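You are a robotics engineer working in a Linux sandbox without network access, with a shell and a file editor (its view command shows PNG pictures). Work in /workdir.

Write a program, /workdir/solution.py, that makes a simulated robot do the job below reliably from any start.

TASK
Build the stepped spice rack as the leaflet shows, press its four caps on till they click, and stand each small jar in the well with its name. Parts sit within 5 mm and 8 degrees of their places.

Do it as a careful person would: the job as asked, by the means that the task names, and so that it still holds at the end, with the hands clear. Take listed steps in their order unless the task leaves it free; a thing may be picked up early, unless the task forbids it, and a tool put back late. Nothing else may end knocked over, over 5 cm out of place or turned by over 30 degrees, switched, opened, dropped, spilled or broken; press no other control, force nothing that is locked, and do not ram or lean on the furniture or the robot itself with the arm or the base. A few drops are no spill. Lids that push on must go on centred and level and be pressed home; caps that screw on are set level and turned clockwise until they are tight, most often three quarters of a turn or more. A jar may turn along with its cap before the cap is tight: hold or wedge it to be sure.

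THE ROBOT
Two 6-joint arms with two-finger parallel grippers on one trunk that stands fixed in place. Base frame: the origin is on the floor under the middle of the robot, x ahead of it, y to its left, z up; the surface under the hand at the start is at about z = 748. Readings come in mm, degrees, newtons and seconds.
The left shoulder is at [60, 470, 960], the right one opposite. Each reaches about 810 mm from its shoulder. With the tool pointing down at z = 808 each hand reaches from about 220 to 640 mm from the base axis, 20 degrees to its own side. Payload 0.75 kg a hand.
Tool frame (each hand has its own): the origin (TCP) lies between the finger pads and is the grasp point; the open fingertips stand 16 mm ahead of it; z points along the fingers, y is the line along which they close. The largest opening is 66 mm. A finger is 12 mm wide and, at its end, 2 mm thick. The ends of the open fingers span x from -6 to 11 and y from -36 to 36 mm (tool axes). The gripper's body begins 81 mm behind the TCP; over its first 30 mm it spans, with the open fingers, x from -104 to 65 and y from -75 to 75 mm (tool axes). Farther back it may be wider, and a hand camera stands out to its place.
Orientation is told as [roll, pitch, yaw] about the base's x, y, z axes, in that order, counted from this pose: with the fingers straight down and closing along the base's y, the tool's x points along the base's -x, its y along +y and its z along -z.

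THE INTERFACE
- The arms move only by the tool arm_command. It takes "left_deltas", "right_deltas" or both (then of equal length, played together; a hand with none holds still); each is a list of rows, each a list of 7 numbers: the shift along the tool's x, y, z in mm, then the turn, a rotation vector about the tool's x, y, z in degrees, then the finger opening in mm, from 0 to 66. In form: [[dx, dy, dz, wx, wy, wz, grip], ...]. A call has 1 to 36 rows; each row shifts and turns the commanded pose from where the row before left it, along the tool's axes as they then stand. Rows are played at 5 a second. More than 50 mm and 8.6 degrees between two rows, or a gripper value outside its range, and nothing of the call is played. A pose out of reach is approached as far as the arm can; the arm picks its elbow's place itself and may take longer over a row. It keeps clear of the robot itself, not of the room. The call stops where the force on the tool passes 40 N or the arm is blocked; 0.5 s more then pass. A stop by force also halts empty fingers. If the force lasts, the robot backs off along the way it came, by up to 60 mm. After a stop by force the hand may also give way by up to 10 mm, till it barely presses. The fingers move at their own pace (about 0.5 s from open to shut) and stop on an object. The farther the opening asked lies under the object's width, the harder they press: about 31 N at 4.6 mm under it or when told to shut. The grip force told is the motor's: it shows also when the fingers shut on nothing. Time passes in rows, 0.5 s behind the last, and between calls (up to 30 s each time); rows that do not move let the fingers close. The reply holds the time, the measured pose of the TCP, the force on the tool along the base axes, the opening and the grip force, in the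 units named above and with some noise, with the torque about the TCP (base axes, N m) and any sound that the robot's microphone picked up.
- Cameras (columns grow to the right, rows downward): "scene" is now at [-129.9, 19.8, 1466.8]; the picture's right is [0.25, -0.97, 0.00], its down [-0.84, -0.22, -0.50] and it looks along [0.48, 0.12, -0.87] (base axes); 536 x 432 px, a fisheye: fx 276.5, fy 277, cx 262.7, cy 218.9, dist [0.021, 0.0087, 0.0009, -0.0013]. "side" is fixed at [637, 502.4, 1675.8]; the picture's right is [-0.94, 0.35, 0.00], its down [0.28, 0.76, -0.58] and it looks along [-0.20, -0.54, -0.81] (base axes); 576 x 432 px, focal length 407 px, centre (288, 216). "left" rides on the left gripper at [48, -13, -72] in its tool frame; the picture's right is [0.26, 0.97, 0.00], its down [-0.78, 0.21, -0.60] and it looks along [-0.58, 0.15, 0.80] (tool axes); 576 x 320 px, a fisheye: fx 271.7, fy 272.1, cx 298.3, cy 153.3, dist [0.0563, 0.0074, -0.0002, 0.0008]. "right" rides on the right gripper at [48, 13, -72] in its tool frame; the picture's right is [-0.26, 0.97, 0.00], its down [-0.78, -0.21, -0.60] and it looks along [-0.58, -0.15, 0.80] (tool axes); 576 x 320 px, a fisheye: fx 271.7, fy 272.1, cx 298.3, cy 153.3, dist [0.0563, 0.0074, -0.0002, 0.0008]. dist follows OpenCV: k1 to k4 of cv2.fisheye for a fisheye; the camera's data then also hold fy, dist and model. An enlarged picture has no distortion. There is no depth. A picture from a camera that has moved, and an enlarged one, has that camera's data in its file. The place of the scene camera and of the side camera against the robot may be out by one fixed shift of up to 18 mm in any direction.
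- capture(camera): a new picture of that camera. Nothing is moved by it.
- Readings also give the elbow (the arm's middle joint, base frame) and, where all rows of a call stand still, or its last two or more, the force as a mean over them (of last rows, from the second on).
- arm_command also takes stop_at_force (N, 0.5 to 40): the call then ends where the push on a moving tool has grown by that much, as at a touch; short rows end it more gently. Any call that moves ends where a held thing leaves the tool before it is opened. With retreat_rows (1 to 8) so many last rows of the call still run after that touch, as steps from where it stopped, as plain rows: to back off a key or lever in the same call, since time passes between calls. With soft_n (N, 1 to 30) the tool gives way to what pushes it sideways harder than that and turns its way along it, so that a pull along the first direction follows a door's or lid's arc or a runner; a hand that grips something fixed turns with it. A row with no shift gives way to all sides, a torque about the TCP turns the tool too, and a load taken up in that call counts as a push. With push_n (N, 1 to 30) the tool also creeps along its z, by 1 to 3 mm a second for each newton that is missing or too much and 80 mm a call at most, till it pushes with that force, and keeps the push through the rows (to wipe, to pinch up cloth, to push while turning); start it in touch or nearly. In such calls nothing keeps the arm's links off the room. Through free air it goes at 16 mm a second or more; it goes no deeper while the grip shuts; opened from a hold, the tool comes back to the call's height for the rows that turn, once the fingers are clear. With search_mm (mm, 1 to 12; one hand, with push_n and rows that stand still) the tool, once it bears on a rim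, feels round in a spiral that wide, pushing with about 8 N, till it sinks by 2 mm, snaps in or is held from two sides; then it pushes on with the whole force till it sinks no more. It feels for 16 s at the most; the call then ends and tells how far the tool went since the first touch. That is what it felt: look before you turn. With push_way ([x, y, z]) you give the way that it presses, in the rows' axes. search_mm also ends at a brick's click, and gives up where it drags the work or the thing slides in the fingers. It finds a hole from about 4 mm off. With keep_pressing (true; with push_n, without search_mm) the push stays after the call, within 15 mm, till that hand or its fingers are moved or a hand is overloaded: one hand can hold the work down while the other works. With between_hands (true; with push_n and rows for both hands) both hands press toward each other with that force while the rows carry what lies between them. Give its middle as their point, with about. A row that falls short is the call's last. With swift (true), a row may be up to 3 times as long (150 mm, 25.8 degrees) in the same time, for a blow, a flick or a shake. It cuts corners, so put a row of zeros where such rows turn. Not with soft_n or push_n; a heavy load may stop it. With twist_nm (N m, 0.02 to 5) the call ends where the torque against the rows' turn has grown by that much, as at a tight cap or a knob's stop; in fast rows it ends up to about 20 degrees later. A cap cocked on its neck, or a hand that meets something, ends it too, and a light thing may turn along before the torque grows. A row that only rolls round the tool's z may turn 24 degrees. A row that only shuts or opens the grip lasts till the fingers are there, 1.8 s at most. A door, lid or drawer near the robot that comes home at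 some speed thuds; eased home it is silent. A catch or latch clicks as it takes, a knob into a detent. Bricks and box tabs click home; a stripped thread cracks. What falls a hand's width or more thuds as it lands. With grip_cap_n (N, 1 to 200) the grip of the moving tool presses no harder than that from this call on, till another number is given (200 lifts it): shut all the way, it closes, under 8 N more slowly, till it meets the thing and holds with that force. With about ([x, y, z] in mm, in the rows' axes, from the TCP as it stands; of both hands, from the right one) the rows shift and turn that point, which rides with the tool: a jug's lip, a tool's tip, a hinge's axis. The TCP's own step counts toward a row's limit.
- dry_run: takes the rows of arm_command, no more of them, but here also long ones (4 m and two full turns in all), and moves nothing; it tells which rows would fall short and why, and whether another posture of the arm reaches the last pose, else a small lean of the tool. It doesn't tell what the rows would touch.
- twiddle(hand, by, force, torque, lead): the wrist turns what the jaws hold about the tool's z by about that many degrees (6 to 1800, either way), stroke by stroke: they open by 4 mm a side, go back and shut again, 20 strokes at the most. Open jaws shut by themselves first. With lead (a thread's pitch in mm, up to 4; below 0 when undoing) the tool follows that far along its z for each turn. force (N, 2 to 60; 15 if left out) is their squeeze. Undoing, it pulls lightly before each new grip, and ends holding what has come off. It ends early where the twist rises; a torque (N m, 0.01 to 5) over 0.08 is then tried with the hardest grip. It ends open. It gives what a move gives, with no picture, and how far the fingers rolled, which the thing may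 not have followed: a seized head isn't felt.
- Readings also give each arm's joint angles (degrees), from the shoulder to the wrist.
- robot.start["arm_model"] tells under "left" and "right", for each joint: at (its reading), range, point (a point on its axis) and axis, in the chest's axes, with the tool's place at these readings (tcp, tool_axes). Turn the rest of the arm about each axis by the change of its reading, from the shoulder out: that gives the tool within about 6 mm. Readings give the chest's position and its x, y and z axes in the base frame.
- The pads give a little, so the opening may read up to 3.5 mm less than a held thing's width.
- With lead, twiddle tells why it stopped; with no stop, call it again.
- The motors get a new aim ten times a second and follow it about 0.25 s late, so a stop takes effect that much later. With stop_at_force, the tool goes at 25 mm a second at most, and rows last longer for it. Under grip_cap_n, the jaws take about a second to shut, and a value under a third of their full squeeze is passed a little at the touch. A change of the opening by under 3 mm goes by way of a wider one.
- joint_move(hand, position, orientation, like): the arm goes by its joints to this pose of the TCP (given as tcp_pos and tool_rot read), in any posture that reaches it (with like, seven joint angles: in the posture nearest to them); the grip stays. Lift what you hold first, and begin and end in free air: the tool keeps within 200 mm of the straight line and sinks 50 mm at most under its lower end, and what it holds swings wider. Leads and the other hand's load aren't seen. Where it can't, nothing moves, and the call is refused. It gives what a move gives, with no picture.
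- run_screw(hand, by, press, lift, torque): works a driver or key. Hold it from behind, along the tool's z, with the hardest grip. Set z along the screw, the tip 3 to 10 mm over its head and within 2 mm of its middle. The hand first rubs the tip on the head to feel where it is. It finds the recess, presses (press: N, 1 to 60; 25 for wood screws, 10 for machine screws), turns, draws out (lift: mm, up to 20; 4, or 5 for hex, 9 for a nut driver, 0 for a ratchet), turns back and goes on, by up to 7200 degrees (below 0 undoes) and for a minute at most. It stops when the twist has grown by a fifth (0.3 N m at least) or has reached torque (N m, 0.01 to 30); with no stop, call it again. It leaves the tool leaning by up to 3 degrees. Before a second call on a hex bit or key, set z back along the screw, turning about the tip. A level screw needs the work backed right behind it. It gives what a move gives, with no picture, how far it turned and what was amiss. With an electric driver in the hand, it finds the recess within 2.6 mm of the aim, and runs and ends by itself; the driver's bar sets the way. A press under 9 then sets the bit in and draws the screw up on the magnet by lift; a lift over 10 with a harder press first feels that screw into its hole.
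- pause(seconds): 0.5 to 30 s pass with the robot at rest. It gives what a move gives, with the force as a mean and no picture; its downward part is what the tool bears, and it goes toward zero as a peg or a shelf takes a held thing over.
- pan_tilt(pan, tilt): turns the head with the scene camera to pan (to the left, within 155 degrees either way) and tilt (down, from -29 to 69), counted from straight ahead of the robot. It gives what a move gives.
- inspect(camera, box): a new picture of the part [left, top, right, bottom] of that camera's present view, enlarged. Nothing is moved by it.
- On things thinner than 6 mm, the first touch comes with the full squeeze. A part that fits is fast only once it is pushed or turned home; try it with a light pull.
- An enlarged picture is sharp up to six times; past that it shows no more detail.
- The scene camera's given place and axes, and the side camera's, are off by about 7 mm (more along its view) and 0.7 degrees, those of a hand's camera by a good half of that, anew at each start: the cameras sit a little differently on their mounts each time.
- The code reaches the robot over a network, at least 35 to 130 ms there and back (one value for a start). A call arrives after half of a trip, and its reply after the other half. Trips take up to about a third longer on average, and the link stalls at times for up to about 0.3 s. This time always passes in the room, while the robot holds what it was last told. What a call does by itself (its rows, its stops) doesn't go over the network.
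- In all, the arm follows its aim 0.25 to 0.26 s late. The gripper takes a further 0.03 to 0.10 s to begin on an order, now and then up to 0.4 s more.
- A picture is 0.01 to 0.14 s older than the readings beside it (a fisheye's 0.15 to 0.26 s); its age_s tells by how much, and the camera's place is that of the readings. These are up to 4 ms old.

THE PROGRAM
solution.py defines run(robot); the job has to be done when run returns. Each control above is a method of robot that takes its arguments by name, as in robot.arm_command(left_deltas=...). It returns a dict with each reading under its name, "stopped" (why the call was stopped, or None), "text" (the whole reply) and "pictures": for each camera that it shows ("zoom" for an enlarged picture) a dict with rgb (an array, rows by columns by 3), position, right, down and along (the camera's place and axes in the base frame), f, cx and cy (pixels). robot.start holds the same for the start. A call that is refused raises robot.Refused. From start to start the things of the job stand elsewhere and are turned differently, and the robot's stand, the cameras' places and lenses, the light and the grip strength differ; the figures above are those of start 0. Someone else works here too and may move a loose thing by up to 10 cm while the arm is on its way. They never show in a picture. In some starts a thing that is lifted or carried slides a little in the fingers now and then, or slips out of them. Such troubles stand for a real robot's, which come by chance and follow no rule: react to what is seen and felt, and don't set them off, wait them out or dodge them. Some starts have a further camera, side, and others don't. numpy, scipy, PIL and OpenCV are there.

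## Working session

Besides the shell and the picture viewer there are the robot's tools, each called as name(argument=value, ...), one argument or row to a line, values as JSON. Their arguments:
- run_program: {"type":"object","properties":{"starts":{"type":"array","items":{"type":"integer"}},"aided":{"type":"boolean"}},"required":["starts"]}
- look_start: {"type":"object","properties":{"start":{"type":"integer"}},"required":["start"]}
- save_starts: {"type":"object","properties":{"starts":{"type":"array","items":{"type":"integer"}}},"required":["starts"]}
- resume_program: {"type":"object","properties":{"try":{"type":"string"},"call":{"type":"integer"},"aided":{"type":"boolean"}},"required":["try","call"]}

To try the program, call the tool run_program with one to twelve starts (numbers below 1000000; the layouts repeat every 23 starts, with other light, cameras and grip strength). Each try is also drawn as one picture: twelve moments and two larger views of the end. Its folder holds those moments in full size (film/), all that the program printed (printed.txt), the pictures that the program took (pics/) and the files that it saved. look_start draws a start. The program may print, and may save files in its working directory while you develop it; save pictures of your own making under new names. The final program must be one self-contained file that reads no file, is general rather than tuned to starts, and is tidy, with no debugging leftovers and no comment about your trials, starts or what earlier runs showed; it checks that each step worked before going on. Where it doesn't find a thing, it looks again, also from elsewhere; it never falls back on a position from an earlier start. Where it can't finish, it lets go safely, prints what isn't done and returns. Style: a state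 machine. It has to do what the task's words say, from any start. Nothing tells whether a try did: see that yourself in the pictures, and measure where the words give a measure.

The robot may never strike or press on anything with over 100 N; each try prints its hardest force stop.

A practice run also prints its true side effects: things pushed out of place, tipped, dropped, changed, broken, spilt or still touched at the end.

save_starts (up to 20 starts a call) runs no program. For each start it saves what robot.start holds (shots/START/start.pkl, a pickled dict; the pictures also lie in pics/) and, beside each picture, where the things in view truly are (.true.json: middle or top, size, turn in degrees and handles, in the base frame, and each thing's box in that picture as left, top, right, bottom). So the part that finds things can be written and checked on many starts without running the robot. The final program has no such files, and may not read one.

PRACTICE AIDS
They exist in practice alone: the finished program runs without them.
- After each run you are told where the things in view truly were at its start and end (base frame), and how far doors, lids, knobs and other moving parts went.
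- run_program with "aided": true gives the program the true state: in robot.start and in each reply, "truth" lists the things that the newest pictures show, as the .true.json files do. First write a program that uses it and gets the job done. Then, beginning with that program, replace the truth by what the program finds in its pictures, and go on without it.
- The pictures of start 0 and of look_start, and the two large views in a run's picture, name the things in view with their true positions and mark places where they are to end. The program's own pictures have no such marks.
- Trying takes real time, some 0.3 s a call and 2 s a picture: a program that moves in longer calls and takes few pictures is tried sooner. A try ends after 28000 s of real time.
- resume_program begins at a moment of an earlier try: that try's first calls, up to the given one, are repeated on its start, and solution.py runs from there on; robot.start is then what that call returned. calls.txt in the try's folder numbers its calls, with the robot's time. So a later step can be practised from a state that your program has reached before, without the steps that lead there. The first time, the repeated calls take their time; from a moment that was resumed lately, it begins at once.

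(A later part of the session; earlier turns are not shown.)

```bash
cd /workdir; cat dev/exp.py solution.py dev/viz.py dev/lib.py dev/mont.py dev/lst.py; ls runs/017_start0; cat runs/017_start0/log.txt | tail -40
```

```text
"""dev helpers for aided experiments"""
from viz import *
import time
def truth(r):
    t=r['truth']; return t['things'] if isinstance(t,dict) else t
def aided_world(robot):
    W=World(robot)
    for a in W.arms:
        a.swing(a.linkage.solve(pose((150,720*a.side,1100),tool_axes(60*a.side))))
    for t in truth(robot.capture(camera='scene')):
        n=t['name'];x,y,z=t['centre']
        if t['tilt']: continue
        k=[k for k in('plinth','side','shelf','rail','jar') if k in n][0]
        P=Part(k,flat_pose(x,y,z-35 if k=='jar' else 760,t['yaw']+90),n); W.parts.append(P)
        if k=='plinth': W.plinth=P; P.mounted=True
        if k=='side': W.parts.append(Part('holder',P.frame))
    V=[W.head_view(W.plinth.position+(-60,y,0),230) for y in (300,0,-300)]
    U=Unknown(V,spread(12,.7)); f=Fit(V,W.parts,[U]).run(3000)
    Us=[Unknown(p,p.scatter((.5,.5,0),(0,0,.4))) for p in W.parts]; f=Fit(V,W.parts,[Unknown(V,spread(2,.2))]+Us).run(0); show(f,'head')
    W.head.correction=V[0].frame@inverse(V[0].told); W.head.wide.frame=W.head.correction@W.head.wide.told
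    return W
N=[0]
def show(fit,tag=''):
    N[0]+=1; cv2.imwrite('fit%03d.jpg'%N[0],np.hstack([np.pad(i,((0,576-len(i)),(0,0),(0,0))) for i in [draw(v,fit.bodies) for v in fit.views]]))
    print('%d %s sup %.2f %d'%(N[0],tag,*fit.support()),*[u.twist for u in fit.unknowns[:3]],file=LOG,flush=True)
LOG=open('log.txt','w')
def log(*a): print(*a,file=LOG,flush=True)
def go(arm,T):
    q=arm.calibration.joints(T); assert comfortable(q),q
    arm.follow(np.linspace(arm.q,q,math.ceil(np.abs(q-arm.q).max()/4.0)+1)[1:])
def rel(A,B):
    D=inverse(A)@B; return np.r_[D[:3,3],rotation_vector(D[:3,:3])]
def park(a):
    q=a.linkage.solve(pose((150,720*a.side,1100),tool_axes(60*a.side))); a.follow(np.linspace(a.q,q,math.ceil(np.abs(q-a.q).max()/5.0)+1)[1:])
CUR=[None,0]
class Proxy:
    def __getattr__(s,k):
        if k.startswith('__'): raise AttributeError(k)
        v=getattr(CUR[0],k)
        if k in('start','Refused'): return v
        def f(*a,**kw): CUR[1]+=1; return v(*a,**kw)
        return f
def attach(robot): CUR[0]=robot; return Proxy()
def save(X,tag): pickle.dump((X,CUR[1]),open('ckpt_%s.pkl'%tag,'wb')); log('CHECKPOINT',tag,CUR[1])
def load(path):
    X,CUR[1]=pickle.load(open('/workdir/runs/'+path,'rb')); return X
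import sys; sys.path.insert(0,'/workdir/dev')
from exp import *
def pick(W,a,S,g,opening,lift=40):
    T=S.frame@g
    go(a,shifted(T,[0,0,110])); a.opening=opening
    a.move(T@pose((0,0,-70))); show(W.look(a,[S],(.5,.5,0),(.3,0,.3)),'pre'); T=S.frame@g
    a.move(T,10); log('at',rel(T,a.tool))
    a.grip(0); log('width',a.width,rel(T,a.tool))
    a.held=S; a.grasp=inverse(S.frame)@a.tool
    a.move(shifted(a.tool,[0,0,lift]),10); show(W.look(a,head=(a.held.middle,190),slip=2),'held'); log('grasp',rel(g,a.grasp),a.width)
def run(robot):
    robot=attach(robot)
    W=aided_world(robot); L,R=W.arms
    P=W.plinth
    sides=sorted([p for p in W.parts if p.kind=='side'],key=lambda p:-p.position[1])
    for a,S in zip(W.arms,sides):
        go(a,pose((330,250*a.side,1020),tool_axes(-40*a.side)))
        for f in W.calibrate(a,[P.position+(-70,y*a.side,20) for y in (0,130)]+[P.position+(-130,220*a.side,0)]): show(f,'cal')
        g=pose((21,0,58),tool_axes(0,20 if a is L else 10))
        pick(W,a,S,g,40)
        Gf=lambda: P.frame@pose((0,SIDE_Y*a.side,PLINTH_HEIGHT)); G=Gf()
        a.move(shifted(a.tool,[0,0,40]))
        a.move(shifted(G,[0,0,60])@a.grasp)
        def look(tag,slip=.5):
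            show(W.look(a,W.rack(),(.7,.7,0),(0,0,.2),slip,head=(G[:3,3]+(0,-30*a.side,30),140)),tag); log('  seen',rel(Gf(),S.frame),'grasp',rel(g,a.grasp)); return Gf()
        def at(x,y,z): return a.calibration.joints(G@pose((x,y,z))@a.grasp)
        def state(): return rel(G,a.tool@inverse(a.grasp))
        a.move(shifted(G,[0,0,18])@a.grasp,10); G=look('hover',1)
        a.follow([at(0,0,z) for z in (12,7,4,2,1,0,-1,-2,-3)],push=np.outer([0,0,0,0,0,0,.3,.6,1],[0,0,-5])); log('down',state(),a.force)
        for k in range(8):
            if state()[2]<-7: break
            amp=(3+k//4*1.5)*(-1)**k; w=np.r_[np.linspace(0,1,6)[1:],np.linspace(1,0,4)[1:]]*amp; z=min(state()[2],0)-3; ax=k//2%2
            a.follow([at(u*ax,u*(1-ax),z) for u in w],push=[0,0,-6]); log('   sweep',k,state(),a.force)
        e=state(); a.follow([at(e[0],e[1],z) for z in np.linspace(e[2],-14,4)],push=[0,0,-3]); log('   seat',state(),a.force)
        a.follow([a.q],push=np.zeros(3)); a.grip(30); a.held=None
        a.move(shifted(a.tool,[0,0,90])); S.frame=shifted(G,[0,0,-12]); show(W.look(a,[S],1,1,head=(G[:3,3]+(0,-30*a.side,30),140)),'after'); log('seen',rel(G,S.frame)); S.mounted=True
        a.move(shifted(a.tool,[-100,0,20])); park(a)
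    save(W,'sides')
    a=L; S=[p for p in W.parts if 'light' in p.name][0]
    go(a,pose((400,300,1000),tool_axes(-20)))
    for off,tilt in ((0,0),(50,0),(100,0),(50,25)):
        g=pose((0,off,5),tool_axes(-90,tilt))@pose((-4.5,0,-FINGERTIP))
        if off==0: S.frame=S.frame@flat_pose(0,0,0,0); log(S.frame@g)
        F0=S.frame; pick(W,a,S,g,66,30)
        a.move(shifted(a.tool,[0,0,30]),30); a.move(shifted(a.tool,[0,0,-30]),30); a.read(robot.pause(seconds=6)); show(W.look(a,head=(a.held.middle,190),slip=2),'held'); log('grasp',rel(g,a.grasp),a.width)
        a.move(shifted(F0,[0,0,-1])@a.grasp,6); a.grip(66); a.held=None; S.frame=F0
        a.move(shifted(a.tool,[0,0,70])); show(W.look(a,[S],(2,2,0),(0,0,1)),'after')
from raw import *
from mont import mont
np.set_printoptions(linewidth=200,suppress=True,precision=2)
def draw(view,bodies,screens=(),scale=1,crop=None,col=(0,255,0)):
    im=cv2.resize(view.rgb[:,:,::-1],None,fx=scale,fy=scale,interpolation=cv2.INTER_CUBIC).copy()
    if bodies:
        F=Fit([view],bodies,[Unknown(view,spread(1,1))],screens)
        px,al,no,sl,ow=F.probes(view)
        for p,a in zip(px,al):
            A=((p-a*.6+.5)*scale-.5)*16;B=((p+a*.6+.5)*scale-.5)*16
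            cv2.line(im,tuple(A.round().astype(int)),tuple(B.round().astype(int)),col,1,cv2.LINE_AA,4)
    if crop is not None: im=im[crop[1]*scale:crop[3]*scale,crop[0]*scale:crop[2]*scale]
    return im
def ortho(view,origin,ex,ey,rx,ry,res=0.25,grid=10):
    xs=np.arange(rx[0],rx[1],res);ys=np.arange(ry[1],ry[0],-res)
    P=np.array(origin)+xs[None,:,None]*np.array(ex)+ys[:,None,None]*np.array(ey)
    im=view.sample(view.rgb,view.project(P))[:,:,::-1].copy()
    for x in range(int(np.ceil(rx[0]/grid))*grid,int(rx[1]),grid):
        u=int(round((x-rx[0])/res))
        for y in range(int(np.ceil(ry[0]/grid))*grid,int(ry[1]),grid):
            v=int(round((ry[1]-y)/res)); cv2.drawMarker(im,(u,v),(0,255,0),0,5,1)
        if x%(2*grid)==0: cv2.putText(im,str(x),(u-8,12),0,.4,(0,0,255),1)
    for y in range(int(np.ceil(ry[0]/grid))*grid,int(ry[1]),grid):
        cv2.putText(im,str(y),(0,int((ry[1]-y)/res)+4),0,.4,(0,0,255),1)
    return im
def pics(L,kind,h): return [e for e in L if e['kind']==kind and e['h']==h]
def pic(e): return list(e['r']['pictures'].values())[0]
"""dev: all parts in one namespace"""
import glob as _g, os as _o
for _f in sorted(_g.glob('/workdir/dev/parts/p*.py')):
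    exec(compile(open(_f).read(), _f, 'exec'), globals())
import sys,cv2,numpy as np
def mont(files,cols,out,scale=1.0,label=True):
    ims=[cv2.imread(f) if isinstance(f,str) else f for f in files]
    ims=[cv2.resize(i,None,fx=scale,fy=scale,interpolation=cv2.INTER_CUBIC if scale>1 else cv2.INTER_AREA) for i in ims]
    h=max(i.shape[0] for i in ims);w=max(i.shape[1] for i in ims)
    rows=(len(ims)+cols-1)//cols
    M=np.zeros((rows*h,cols*w,3),np.uint8)
    for k,i in enumerate(ims):
        if label and isinstance(files[k],str):
            t=files[k].split('/'); t=t[-1][:-4]+(' '+t[-3][-10:] if len(t)>2 else '')
            cv2.putText(i,t,(2,12),0,0.45,(0,0,0),3);cv2.putText(i,t,(2,12),0,0.45,(0,255,255),1)
        M[k//cols*h:k//cols*h+i.shape[0],k%cols*w:k%cols*w+i.shape[1]]=i
    cv2.imwrite(out,M)
if __name__=='__main__':
    mont(sys.argv[4:],int(sys.argv[2]),sys.argv[1],float(sys.argv[3]))
import json,glob,pickle,sys
for s in range(23):
    T={}
    for f in sorted(glob.glob(f'shots/{s}/pics/*.true.json')):
        for t in json.load(open(f))['things']:
            T[(t['name'],tuple(t['centre']))]=t
    d=pickle.load(open(f'shots/{s}/start.pkl','rb'))
    print('==',s,list(d['pictures']),d['left_tcp_pos'],d['right_tcp_pos'],d['head pan, tilt'],d['chest position'],d['pictures']['scene']['position'],d['pictures']['scene']['f'], d['pictures']['scene']['rgb'].shape, d['pictures']['left']['f'],d['pictures']['left']['rgb'].shape)
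    print('  ','; '.join('%s %d,%d,%d y%d%s'%(t['name'].replace('small ','').replace(' jar','').replace('spice rack ','').replace('stepped ','').replace('notched ',''),*t['centre'],t['yaw'],' T%d'%t['tilt'] if t['tilt'] else '') for k,t in sorted(T.items())))
calls.txt
ckpt_sides.pkl
film
film.png
fit001.jpg
fit002.jpg
fit003.jpg
fit004.jpg
fit005.jpg
fit006.jpg
fit007.jpg
fit008.jpg
fit009.jpg
fit010.jpg
fit011.jpg
fit012.jpg
fit013.jpg
fit014.jpg
fit015.jpg
fit016.jpg
fit017.jpg
fit018.jpg
fit019.jpg
fit020.jpg
fit021.jpg
fit022.jpg
fit023.jpg
fit024.jpg
fit025.jpg
fit026.jpg
fit027.jpg
fit028.jpg
fit029.jpg
fit030.jpg
fit031.jpg
fit032.jpg
fit033.jpg
fit034.jpg
fit035.jpg
fit036.jpg
fit037.jpg
fit038.jpg
fit039.jpg
fit040.jpg
fit041.jpg
log.txt
pics
printed.txt
solution.py
   seat [ -0.75  -1.1  -13.43  -0.02   0.02  -0.01] [ 6.4  3.8 11.4]
25 after sup 0.74 370 [-0.85 -0.01 -0.61  0.24 -0.16  0.06] [-1.07 -1.04 -0.37 -0.36 -0.09 -0.27]
seen [ -1.07  -1.04 -12.37  -0.36  -0.09  -0.27]
CHECKPOINT sides 88
[[ -1.    -0.     0.   494.35]
 [ -0.     1.     0.   210.69]
 [  0.     0.    -1.   781.5 ]
 [  0.     0.     0.     1.  ]]
26 pre sup 0.84 212 [ 1.29 -0.24 -0.42  0.02  0.15  0.06] [ 0.12 -0.18  0.   -0.09  0.    0.02]
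at [ 0.42 -0.01 -0.37 -0.12 -0.04 -0.16]
width 55.8 [ 0.51  0.09  0.54 -0.02 -0.04 -0.06]
27 held sup 0.84 581 [ 0.05 -0.06 -0.77 -0.03 -0.   -0.03] [ 0.03  1.1  -0.21 -0.08 -0.1  -0.1 ]
grasp [ 0.51 -0.98  0.27 -0.1   0.07 -0.15] 55.8
28 held sup 0.86 586 [-0.15 -0.4  -0.22  0.14  0.01  0.02] [-0.02  0.01  0.06 -0.09  0.02 -0.02]
grasp [ 0.46 -0.95  0.3  -0.18  0.06 -0.16] 55.8
29 after sup 0.82 208 [-0.19 -0.17  0.14  0.03 -0.07 -0.05] [-1.83  0.38  0.    0.    0.   -0.02]
30 pre sup 0.87 225 [ 0.26 -0.14  0.75 -0.03 -0.03  0.08] [ 0.28  0.04  0.   -0.09  0.   -0.05]
at [ 1.18  0.15  0.45  0.01 -0.21 -0.17]
width 55.8 [ 1.28  0.24  0.63  0.02  0.09 -0.17]
31 held sup 0.87 554 [ 0.17  0.86 -0.61 -0.11  0.13 -0.05] [ 0.06  1.13  0.01 -0.14 -0.43 -0.2 ]
grasp [ 1.35 -0.88  0.66 -0.12  0.51 -0.37] 55.8
32 held sup 0.82 511 [-0.43 -0.41 -0.02  0.11 -0.1  -0.01] [-0.01 -0.05 -0.11  0.15 -0.05 -0.02]
grasp [ 1.33 -0.81  0.52  0.03  0.57 -0.38] 55.8
33 after sup 0.88 230 [ 0.25  0.11 -0.   -0.05 -0.02  0.  ] [0.67 1.19 0.   0.   0.   0.16]
34 pre sup 0.88 247 [-0.23 -0.21  0.49  0.09  0.05  0.03] [-0.23 -0.1   0.   -0.03  0.    0.02]
at [-0.1  -0.69 -0.08 -0.23 -0.16 -0.04]
width 55.6 [ 0.41 -0.31  0.51 -0.12  0.04  0.06]
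35 held sup 0.84 479 [ 0.26  0.11 -0.32 -0.1   0.02  0.02] [-0.61  0.5   0.08 -0.03 -0.26  0.01]
grasp [-0.21 -0.8   0.61 -0.15  0.3   0.07] 55.6
36 held sup 0.78 434 [-0.28 -0.14  0.14  0.05 -0.08 -0.06] [-0.07 -0.05 -0.03  0.03  0.03 -0.02]
grasp [-0.28 -0.74  0.56 -0.12  0.27  0.05] 55.6
37 after sup 0.87 245 [ 0.36 -0.17 -0.04  0.04  0.05  0.04] [-0.62  0.66  0.    0.    0.    0.14]
38 pre sup 0.86 231 [-0.43 -0.28  0.37 -0.03 -0.03 -0.01] [ 0.12 -0.    0.   -0.07  0.   -0.02]
at [-0.37 -1.82 -0.35 -0.27 -0.35  0.01]
width 55.7 [-1.33 -2.33  0.13  0.03 -0.24  0.02]
39 held sup 0.83 533 [-0.29  0.6  -0.69 -0.06  0.01 -0.15] [ 1.83 -1.41  0.52 -0.05 -0.19  0.17]
grasp [ 0.51 -0.9   0.12  0.04 -0.06  0.2 ] 55.7
40 held sup 0.78 503 [-0.16 -0.42 -0.17  0.06 -0.06 -0.02] [-0.11 -0.09  0.07  0.24  0.06  0.01]
grasp [ 0.41 -0.81  0.5   0.26 -0.12  0.1 ] 55.7
41 after sup 0.85 209 [ 0.47 -0.23 -0.14  0.06  0.04  0.05] [0.27 0.64 0.   0.   0.   0.27]
```

```bash
cd /workdir; sed -n 1,60p runs/017_start0/log.txt | grep -v cal; ls runs/017_start0/film runs/017_start0/pics | head -120; tail -5 runs/017_start0/calls.txt | cut -c1-200; sed -n 84,92p runs/017_start0/calls.txt | cut -c1-160; cat runs/017_start0/printed.txt | head -20
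```

```text
1 head sup 0.86 1332 [-0.28  0.28  1.58  0.    0.05  0.  ] [0.18 0.4  0.   0.   0.   0.06] [-0.    0.21  0.    0.    0.   -0.05]
10 pre sup 0.84 230 [-1.53 -0.97  0.92  0.24 -0.34 -0.23] [ 0.04 -0.4   0.    0.25  0.    0.03]
at [ 1.24 -0.79  0.53 -0.03 -0.01 -0.31]
width 9.0 [-0.3   0.03  0.66  0.08 -0.01 -0.31]
11 held sup 0.83 361 [ 0.07  0.5  -0.95 -0.07  0.08  0.01] [ 1.66 -1.41 -0.02  0.16  0.66 -0.17]
grasp [ 1.02 -1.55  0.1  -0.6  -0.17 -0.25] 9.0
12 hover sup 0.83 437 [-0.73 -1.52  2.26 -0.09 -0.41 -0.1 ] [ 1.19  0.26 -3.34 -0.57  0.73  0.3 ] [-0.32 -0.97  0.    0.    0.   -0.14]
  seen [-1.45 -0.75 14.58 -0.62  0.72  0.5 ] grasp [ 1.06 -1.69 -3.03 -1.03 -0.9   0.2 ]
down [-1.92  1.55 -7.28  0.35  0.25  0.28] [ 0.8 -1.   5.5]
   seat [ -1.1    0.95 -10.87  -0.19  -0.46  -0.02] [ 7.8 -9.  12.8]
13 after sup 0.82 509 [-0.8   0.49  0.01 -0.    0.01 -0.07] [ 1.98  2.17 -0.64  0.48  0.11 -0.3 ]
seen [  1.97   2.17 -12.64   0.48   0.11  -0.3 ]
22 pre sup 0.77 198 [-2.98  2.19 -0.99  0.08  0.19  0.37] [ 0.09 -0.43  0.   -0.15  0.   -0.7 ]
at [-0.75 -1.91  1.37 -0.01 -0.45 -0.3 ]
width 9.1 [-0.74 -2.21  2.58  0.21 -0.44 -0.2 ]
23 held sup 0.88 343 [ 0.36  1.28 -1.17 -0.21  0.15 -0.24] [-1.97 -1.81  0.7   0.34 -0.43  0.68]
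grasp [ 1.05 -0.13  3.09  0.74 -0.78  0.38] 9.1
24 hover sup 0.85 331 [-0.05 -0.15  0.9  -0.16 -0.37  0.05] [ 0.61 -0.69 -1.52 -0.14  0.45 -0.1 ] [0.35 0.51 0.   0.   0.   0.08]
  seen [-0.43 -1.55 14.92 -0.44  0.63 -0.01] grasp [ 1.4   0.49  1.53  0.56 -1.22  0.31]
down [ -1.35  -1.6  -10.26  -0.4    0.42  -0.09] [-4.4 -3.   3. ]
   seat [ -0.75  -1.1  -13.43  -0.02   0.02  -0.01] [ 6.4  3.8 11.4]
25 after sup 0.74 370 [-0.85 -0.01 -0.61  0.24 -0.16  0.06] [-1.07 -1.04 -0.37 -0.36 -0.09 -0.27]
seen [ -1.07  -1.04 -12.37  -0.36  -0.09  -0.27]
CHECKPOINT sides 88
[[ -1.    -0.     0.   494.35]
 [ -0.     1.     0.   210.69]
 [  0.     0.    -1.   781.5 ]
 [  0.     0.     0.     1.  ]]
26 pre sup 0.84 212 [ 1.29 -0.24 -0.42  0.02  0.15  0.06] [ 0.12 -0.18  0.   -0.09  0.    0.02]
at [ 0.42 -0.01 -0.37 -0.12 -0.04 -0.16]
width 55.8 [ 0.51  0.09  0.54 -0.02 -0.04 -0.06]
27 held sup 0.84 581 [ 0.05 -0.06 -0.77 -0.03 -0.   -0.03] [ 0.03  1.1  -0.21 -0.08 -0.1  -0.1 ]
grasp [ 0.51 -0.98  0.27 -0.1   0.07 -0.15] 55.8
28 held sup 0.86 586 [-0.15 -0.4  -0.22  0.14  0.01  0.02] [-0.02  0.01  0.06 -0.09  0.02 -0.02]
grasp [ 0.46 -0.95  0.3  -0.18  0.06 -0.16] 55.8
29 after sup 0.82 208 [-0.19 -0.17  0.14  0.03 -0.07 -0.05] [-1.83  0.38  0.    0.    0.   -0.02]
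30 pre sup 0.87 225 [ 0.26 -0.14  0.75 -0.03 -0.03  0.08] [ 0.28  0.04  0.   -0.09  0.   -0.05]
at [ 1.18  0.15  0.45  0.01 -0.21 -0.17]
width 55.8 [ 1.28  0.24  0.63  0.02  0.09 -0.17]
31 held sup 0.87 554 [ 0.17  0.86 -0.61 -0.11  0.13 -0.05] [ 0.06  1.13  0.01 -0.14 -0.43 -0.2 ]
grasp [ 1.35 -0.88  0.66 -0.12  0.51 -0.37] 55.8
32 held sup 0.82 511 [-0.43 -0.41 -0.02  0.11 -0.1  -0.01] [-0.01 -0.05 -0.11  0.15 -0.05 -0.02]
grasp [ 1.33 -0.81  0.52  0.03  0.57 -0.38] 55.8
33 after sup 0.88 230 [ 0.25  0.11 -0.   -0.05 -0.02  0.  ] [0.67 1.19 0.   0.   0.   0.16]
runs/017_start0/film:
00_0s.png
01_9s.png
02_54s.png
03_79s.png
04_102s.png
05_118s.png
06_147s.png
07_170s.png
08_202s.png
09_244s.png
10_271s.png
11_321s.png

runs/017_start0/pics:
000_left.json
000_left.png
000_right.json
000_right.png
000_scene.json
000_scene.png
000_side.json
000_side.png
002_scene.json
002_scene.png
006_scene.json
006_scene.png
007_zoom.json
007_zoom.png
008_zoom.json
008_zoom.png
009_zoom.json
009_zoom.png
013_left.json
013_left.png
016_left.json
016_left.png
019_left.json
019_left.png
022_left.json
022_left.png
024_left.json
024_left.png
027_left.json
027_left.png
030_left.json
030_left.png
032_left.json
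032_left.png
037_left.json
037_left.png
042_left.json
042_left.png
043_zoom.json
043_zoom.png
048_left.json
048_left.png
049_zoom.json
049_zoom.png
056_left.json
056_left.png
057_zoom.json
057_zoom.png
064_right.json
064_right.png
067_right.json
067_right.png
069_right.json
069_right.png
072_right.json
072_right.png
074_right.json
074_right.png
076_right.json
076_right.png
079_right.json
079_right.png
081_right.json
081_right.png
086_right.json
086_right.png
091_right.json
091_right.png
092_zoom.json
092_zoom.png
097_right.json
097_right.png
098_zoom.json
098_zoom.png
104_right.json
104_right.png
105_zoom.json
105_zoom.png
113_left.json
113_left.png
117_left.json
117_left.png
118_zoom.json
118_zoom.png
123_left.json
123_left.png
124_zoom.json
124_zoom.png
128_left.json
128_left.png
131_left.json
131_left.png
136_left.json
136_left.png
137_zoom.json
137_zoom.png
141_left.json
141_left.png
142_zoom.json
142_zoom.png
147_left.json
147_left.png
150_left.json
150_left.png
154_left.json
153 315.1 s inspect
154 317.5 s arm_command
155 318.9 s arm_command
156 320.6 s arm_command
157 320.6 s capture
84 211.9 s arm_command
85 212.0 s capture
86 212.1 s inspect
87 214.8 s arm_command
88 219.8 s arm_command
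89 225.4 s arm_command
90 227.6 s arm_command
91 229.1 s arm_command
92 229.1 s capture
```

View /workdir/runs/017_start0/fit013.jpg

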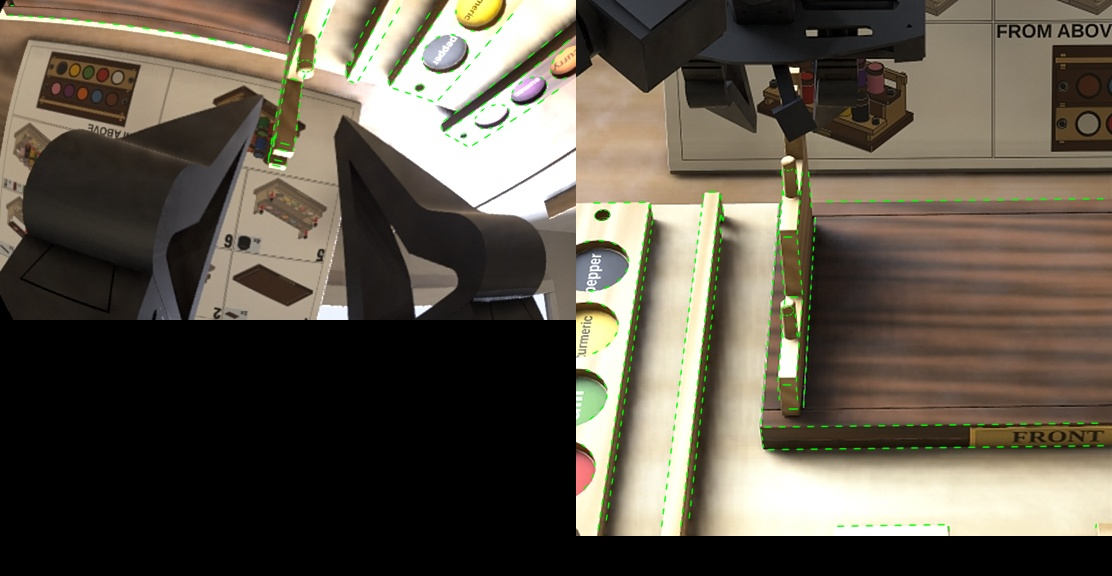

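```bash
cd /workdir; python3 -c "
import cv2,numpy as np
a=cv2.imread('runs/017_start0/pics/057_zoom.png');b=cv2.imread('runs/017_start0/pics/105_zoom.png');c=cv2.imread('runs/017_start0/fit013.jpg')[:536,576:]
print(a.shape)
A=cv2.resize(a[130:460,170:290],None,fx=3,fy=3,interpolation=cv2.INTER_CUBIC);C=cv2.resize(c[130:460,170:290],None,fx=3,fy=3,interpolation=cv2.INTER_CUBIC)
B=cv2.resize(b[130:460,250:400],None,fx=3,fy=3,interpolation=cv2.INTER_CUBIC)
cv2.imwrite('v/a.png',np.hstack([A,C,B]))"
```

```text
(536, 536, 3)
```

View /workdir/v/a.png

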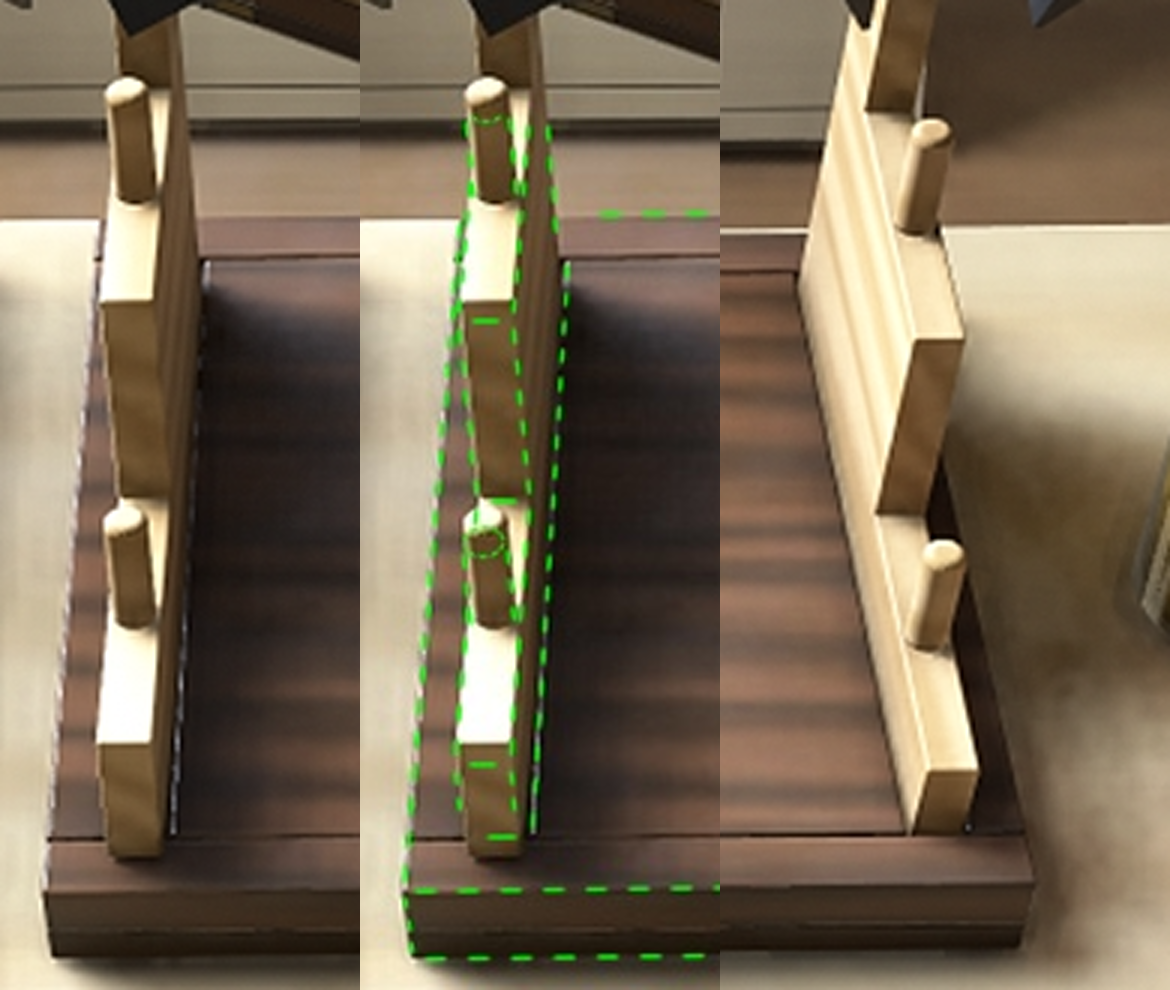

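```bash
cd /workdir
python3 dev/lst.py | grep -v '^==' | python3 -c "
import sys,re
for k,l in enumerate(sys.stdin):
    it=[x.strip() for x in l.split(';')]
    print(k,'; '.join(x.replace('light shelf','L').replace('dark shelf','D').replace('plinth','P') for x in it if any(w in x for w in ('shelf','plinth','rail','side'))))
"; python3 dev/lst.py | sed -n 1,2p
```

```text
0 D 537,336,767 y-11; L 490,210,767 y0; rail 490,143,770 y0; P 550,-60,770 y-90; side 385,-150,822 y180; side 385,30,822 y180
1 D 491,481,767 y-11; L 453,348,767 y0; rail 453,281,770 y0; P 514,78,770 y-90; side 349,167,822 y-180; side 350,-13,822 y-180
2 D 527,481,765 y6 T13; L 490,310,767 y0; rail 490,243,770 y0; P 550,40,770 y-90; side 385,-50,822 y-180; side 385,130,822 y-180
3 D 485,418,766 y26 T6; L 498,245,767 y-1; rail 497,178,770 y-1; P 553,-26,770 y-91; side 386,-113,822 y179; side 390,67,822 y179
4 D 477,532,765 y173 T12; L 440,360,767 y0; rail 440,293,770 y0; P 500,90,770 y-90; side 335,0,822 y-180; side 335,180,822 y-180
5 D 526,396,767 y6; L 490,310,767 y0; rail 490,243,770 y0; P 550,40,770 y-90; side 385,-50,822 y-180; side 385,130,822 y-180
6 D 441,497,767 y-3; L 440,360,767 y0; rail 440,293,770 y0; P 500,90,770 y-90; side 335,0,822 y-180; side 335,180,822 y-180
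7 D 475,385,766 y-150 T6; L 490,210,767 y0; rail 490,143,770 y0; P 550,-60,770 y-90; side 385,-150,822 y-180; side 385,30,822 y-180
8 D 474,415,767 y-170; L 490,310,767 y0; rail 490,243,770 y0; P 550,40,770 y-90; side 385,-50,822 y-180; side 385,130,822 y-180
9 D 484,352,767 y1; L 485,262,767 y1; rail 487,195,770 y1; P 551,-6,770 y-89; side 384,80,822 y-179; side 388,-100,822 y-179
10 D 548,365,767 y22; L 484,209,767 y0; rail 484,142,770 y0; P 543,-62,770 y-90; side 377,-151,822 y180; side 378,29,822 y180
11 D 447,536,763 y-177 T13; L 450,377,767 y-170; rail 486,293,770 y0; P 544,90,770 y-90; side 379,1,822 y180; side 380,180,822 y180
12 D 540,450,767 y0; L 540,360,767 y0; rail 540,293,770 y0; P 618,96,770 y96; side 435,0,822 y-180; side 435,180,822 y-180
13 D 440,350,767 y0; L 440,260,767 y0; rail 440,193,770 y0; P 500,-10,770 y-90; side 335,-100,822 y-180; side 335,80,822 y-180
14 D 606,518,767 y155; L 529,364,767 y0; rail 530,297,770 y0; P 591,95,770 y-90; side 425,184,822 y-180; side 427,4,822 y-180
15 D 511,452,767 y177; L 440,360,767 y0; rail 440,293,770 y0; P 490,99,770 y85; side 335,0,822 y180; side 335,180,822 y180
16 D 540,400,767 y0; L 540,310,767 y0; rail 540,243,770 y0; P 600,40,770 y-90; side 435,-50,822 y-180; side 435,130,822 y-180
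17 D 453,425,767 y-160; L 449,269,767 y-1; rail 448,202,770 y-1; P 505,-2,770 y-91; side 338,-89,822 y179; side 341,91,822 y179
18 D 438,526,766 y143 T6; L 440,360,767 y0; rail 440,293,770 y0; P 500,90,770 y-90; side 335,0,822 y-180; side 335,180,822 y-180
19 D 581,502,767 y-171; L 553,348,767 y-2; rail 552,281,770 y-2; P 606,76,770 y-92; side 438,-9,822 y178; side 443,171,822 y178
20 D 412,410,767 y178; L 546,274,767 y178; rail 424,195,770 y-178; P 500,-10,770 y-90; side 335,-100,822 y-180; side 335,80,822 y-180
21 D 540,483,766 y-136 T5; L 493,307,767 y0; rail 493,240,770 y0; P 552,37,770 y-90; side 386,-52,822 y180; side 387,128,822 y180
22 D 490,400,767 y0; L 490,310,767 y0; rail 490,243,770 y0; P 550,40,770 y-90; side 385,-50,822 y-180; side 385,130,822 y-180
== 0 ['scene', 'right', 'left', 'side'] [288.0, 9.8, 1040.0] [434.3, -366.5, 1028.9] [14.5, 60.1] [0.2, -0.0, 960.0] [-129.9   19.8 1466.8] 276.5 (432, 536, 3) 271.7 (320, 576, 3)
   dark shelf 537,336,767 y-11; light shelf 490,210,767 y0; rail 490,143,770 y0; cinnamon 598,-538,768 y-180 T90; curry 472,-296,795 y-166; dill 337,-137,795 y-169; paprika 345,-324,795 y-6; pepper 681,-483,783 y-95; poppy 505,-534,783 y42; rose 515,-393,795 y163; salt 710,-348,783 y-72; sumac 326,-439,795 y131; turmeric 550,-280,795 y-81; plinth 550,-60,770 y-90; side 385,-150,822 y180; side 385,30,822 y180
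```

```bash
cd /workdir; ls runs/006_start12/pics runs/006_start12; python3 dev/mont.py v/a.png 2 1.0 shots/12/pics/000_scene.png shots/14/pics/000_scene.png shots/2/pics/000_scene.png runs/017_start0/pics/006_scene.png; cat runs/006_start12/solution.py
```

```text
runs/006_start12:
calls.txt
film
film.png
out.pkl
pics
printed.txt
solution.py

runs/006_start12/pics:
000_left.json
000_left.png
000_right.json
000_right.png
000_scene.json
000_scene.png
000_side.json
000_side.png
005_scene.json
005_scene.png
006_zoom.json
006_zoom.png
007_zoom.json
007_zoom.png
008_zoom.json
008_zoom.png
import sys,pickle,time; sys.path.insert(0,'/workdir/dev')
from lib import *
def run(robot):
    t0=time.time()
    r=robot.joint_move(hand='left',position=[150,720,1100],orientation=[0,0,60])
    r=robot.joint_move(hand='right',position=[150,-720,1100],orientation=[0,0,-60])
    r=robot.pan_tilt(pan=0,tilt=48)
    r=robot.capture(camera='scene')
    p=r['pictures']['scene']; out=[r]
    def proj(X):
        d=np.array(X)-p['position']; x,y,z=d@p['right'],d@p['down'],d@p['along']
        rr=np.hypot(x,y); th=np.arctan2(rr,z)
        return p['cx']+p['f']*th*x/rr,p['cy']+p['f']*th*y/rr
    for X,w in [([480,370,780],72),([480,0,780],75),([480,-370,780],72)]:
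        u,v=proj(X)
        r=robot.inspect(camera='scene',box=[int(u-w),int(v-w*.8),int(u+w),int(v+w*.8)]); out.append(r)
    pickle.dump(out,open('out.pkl','wb'))
    print(t0,time.time())
```

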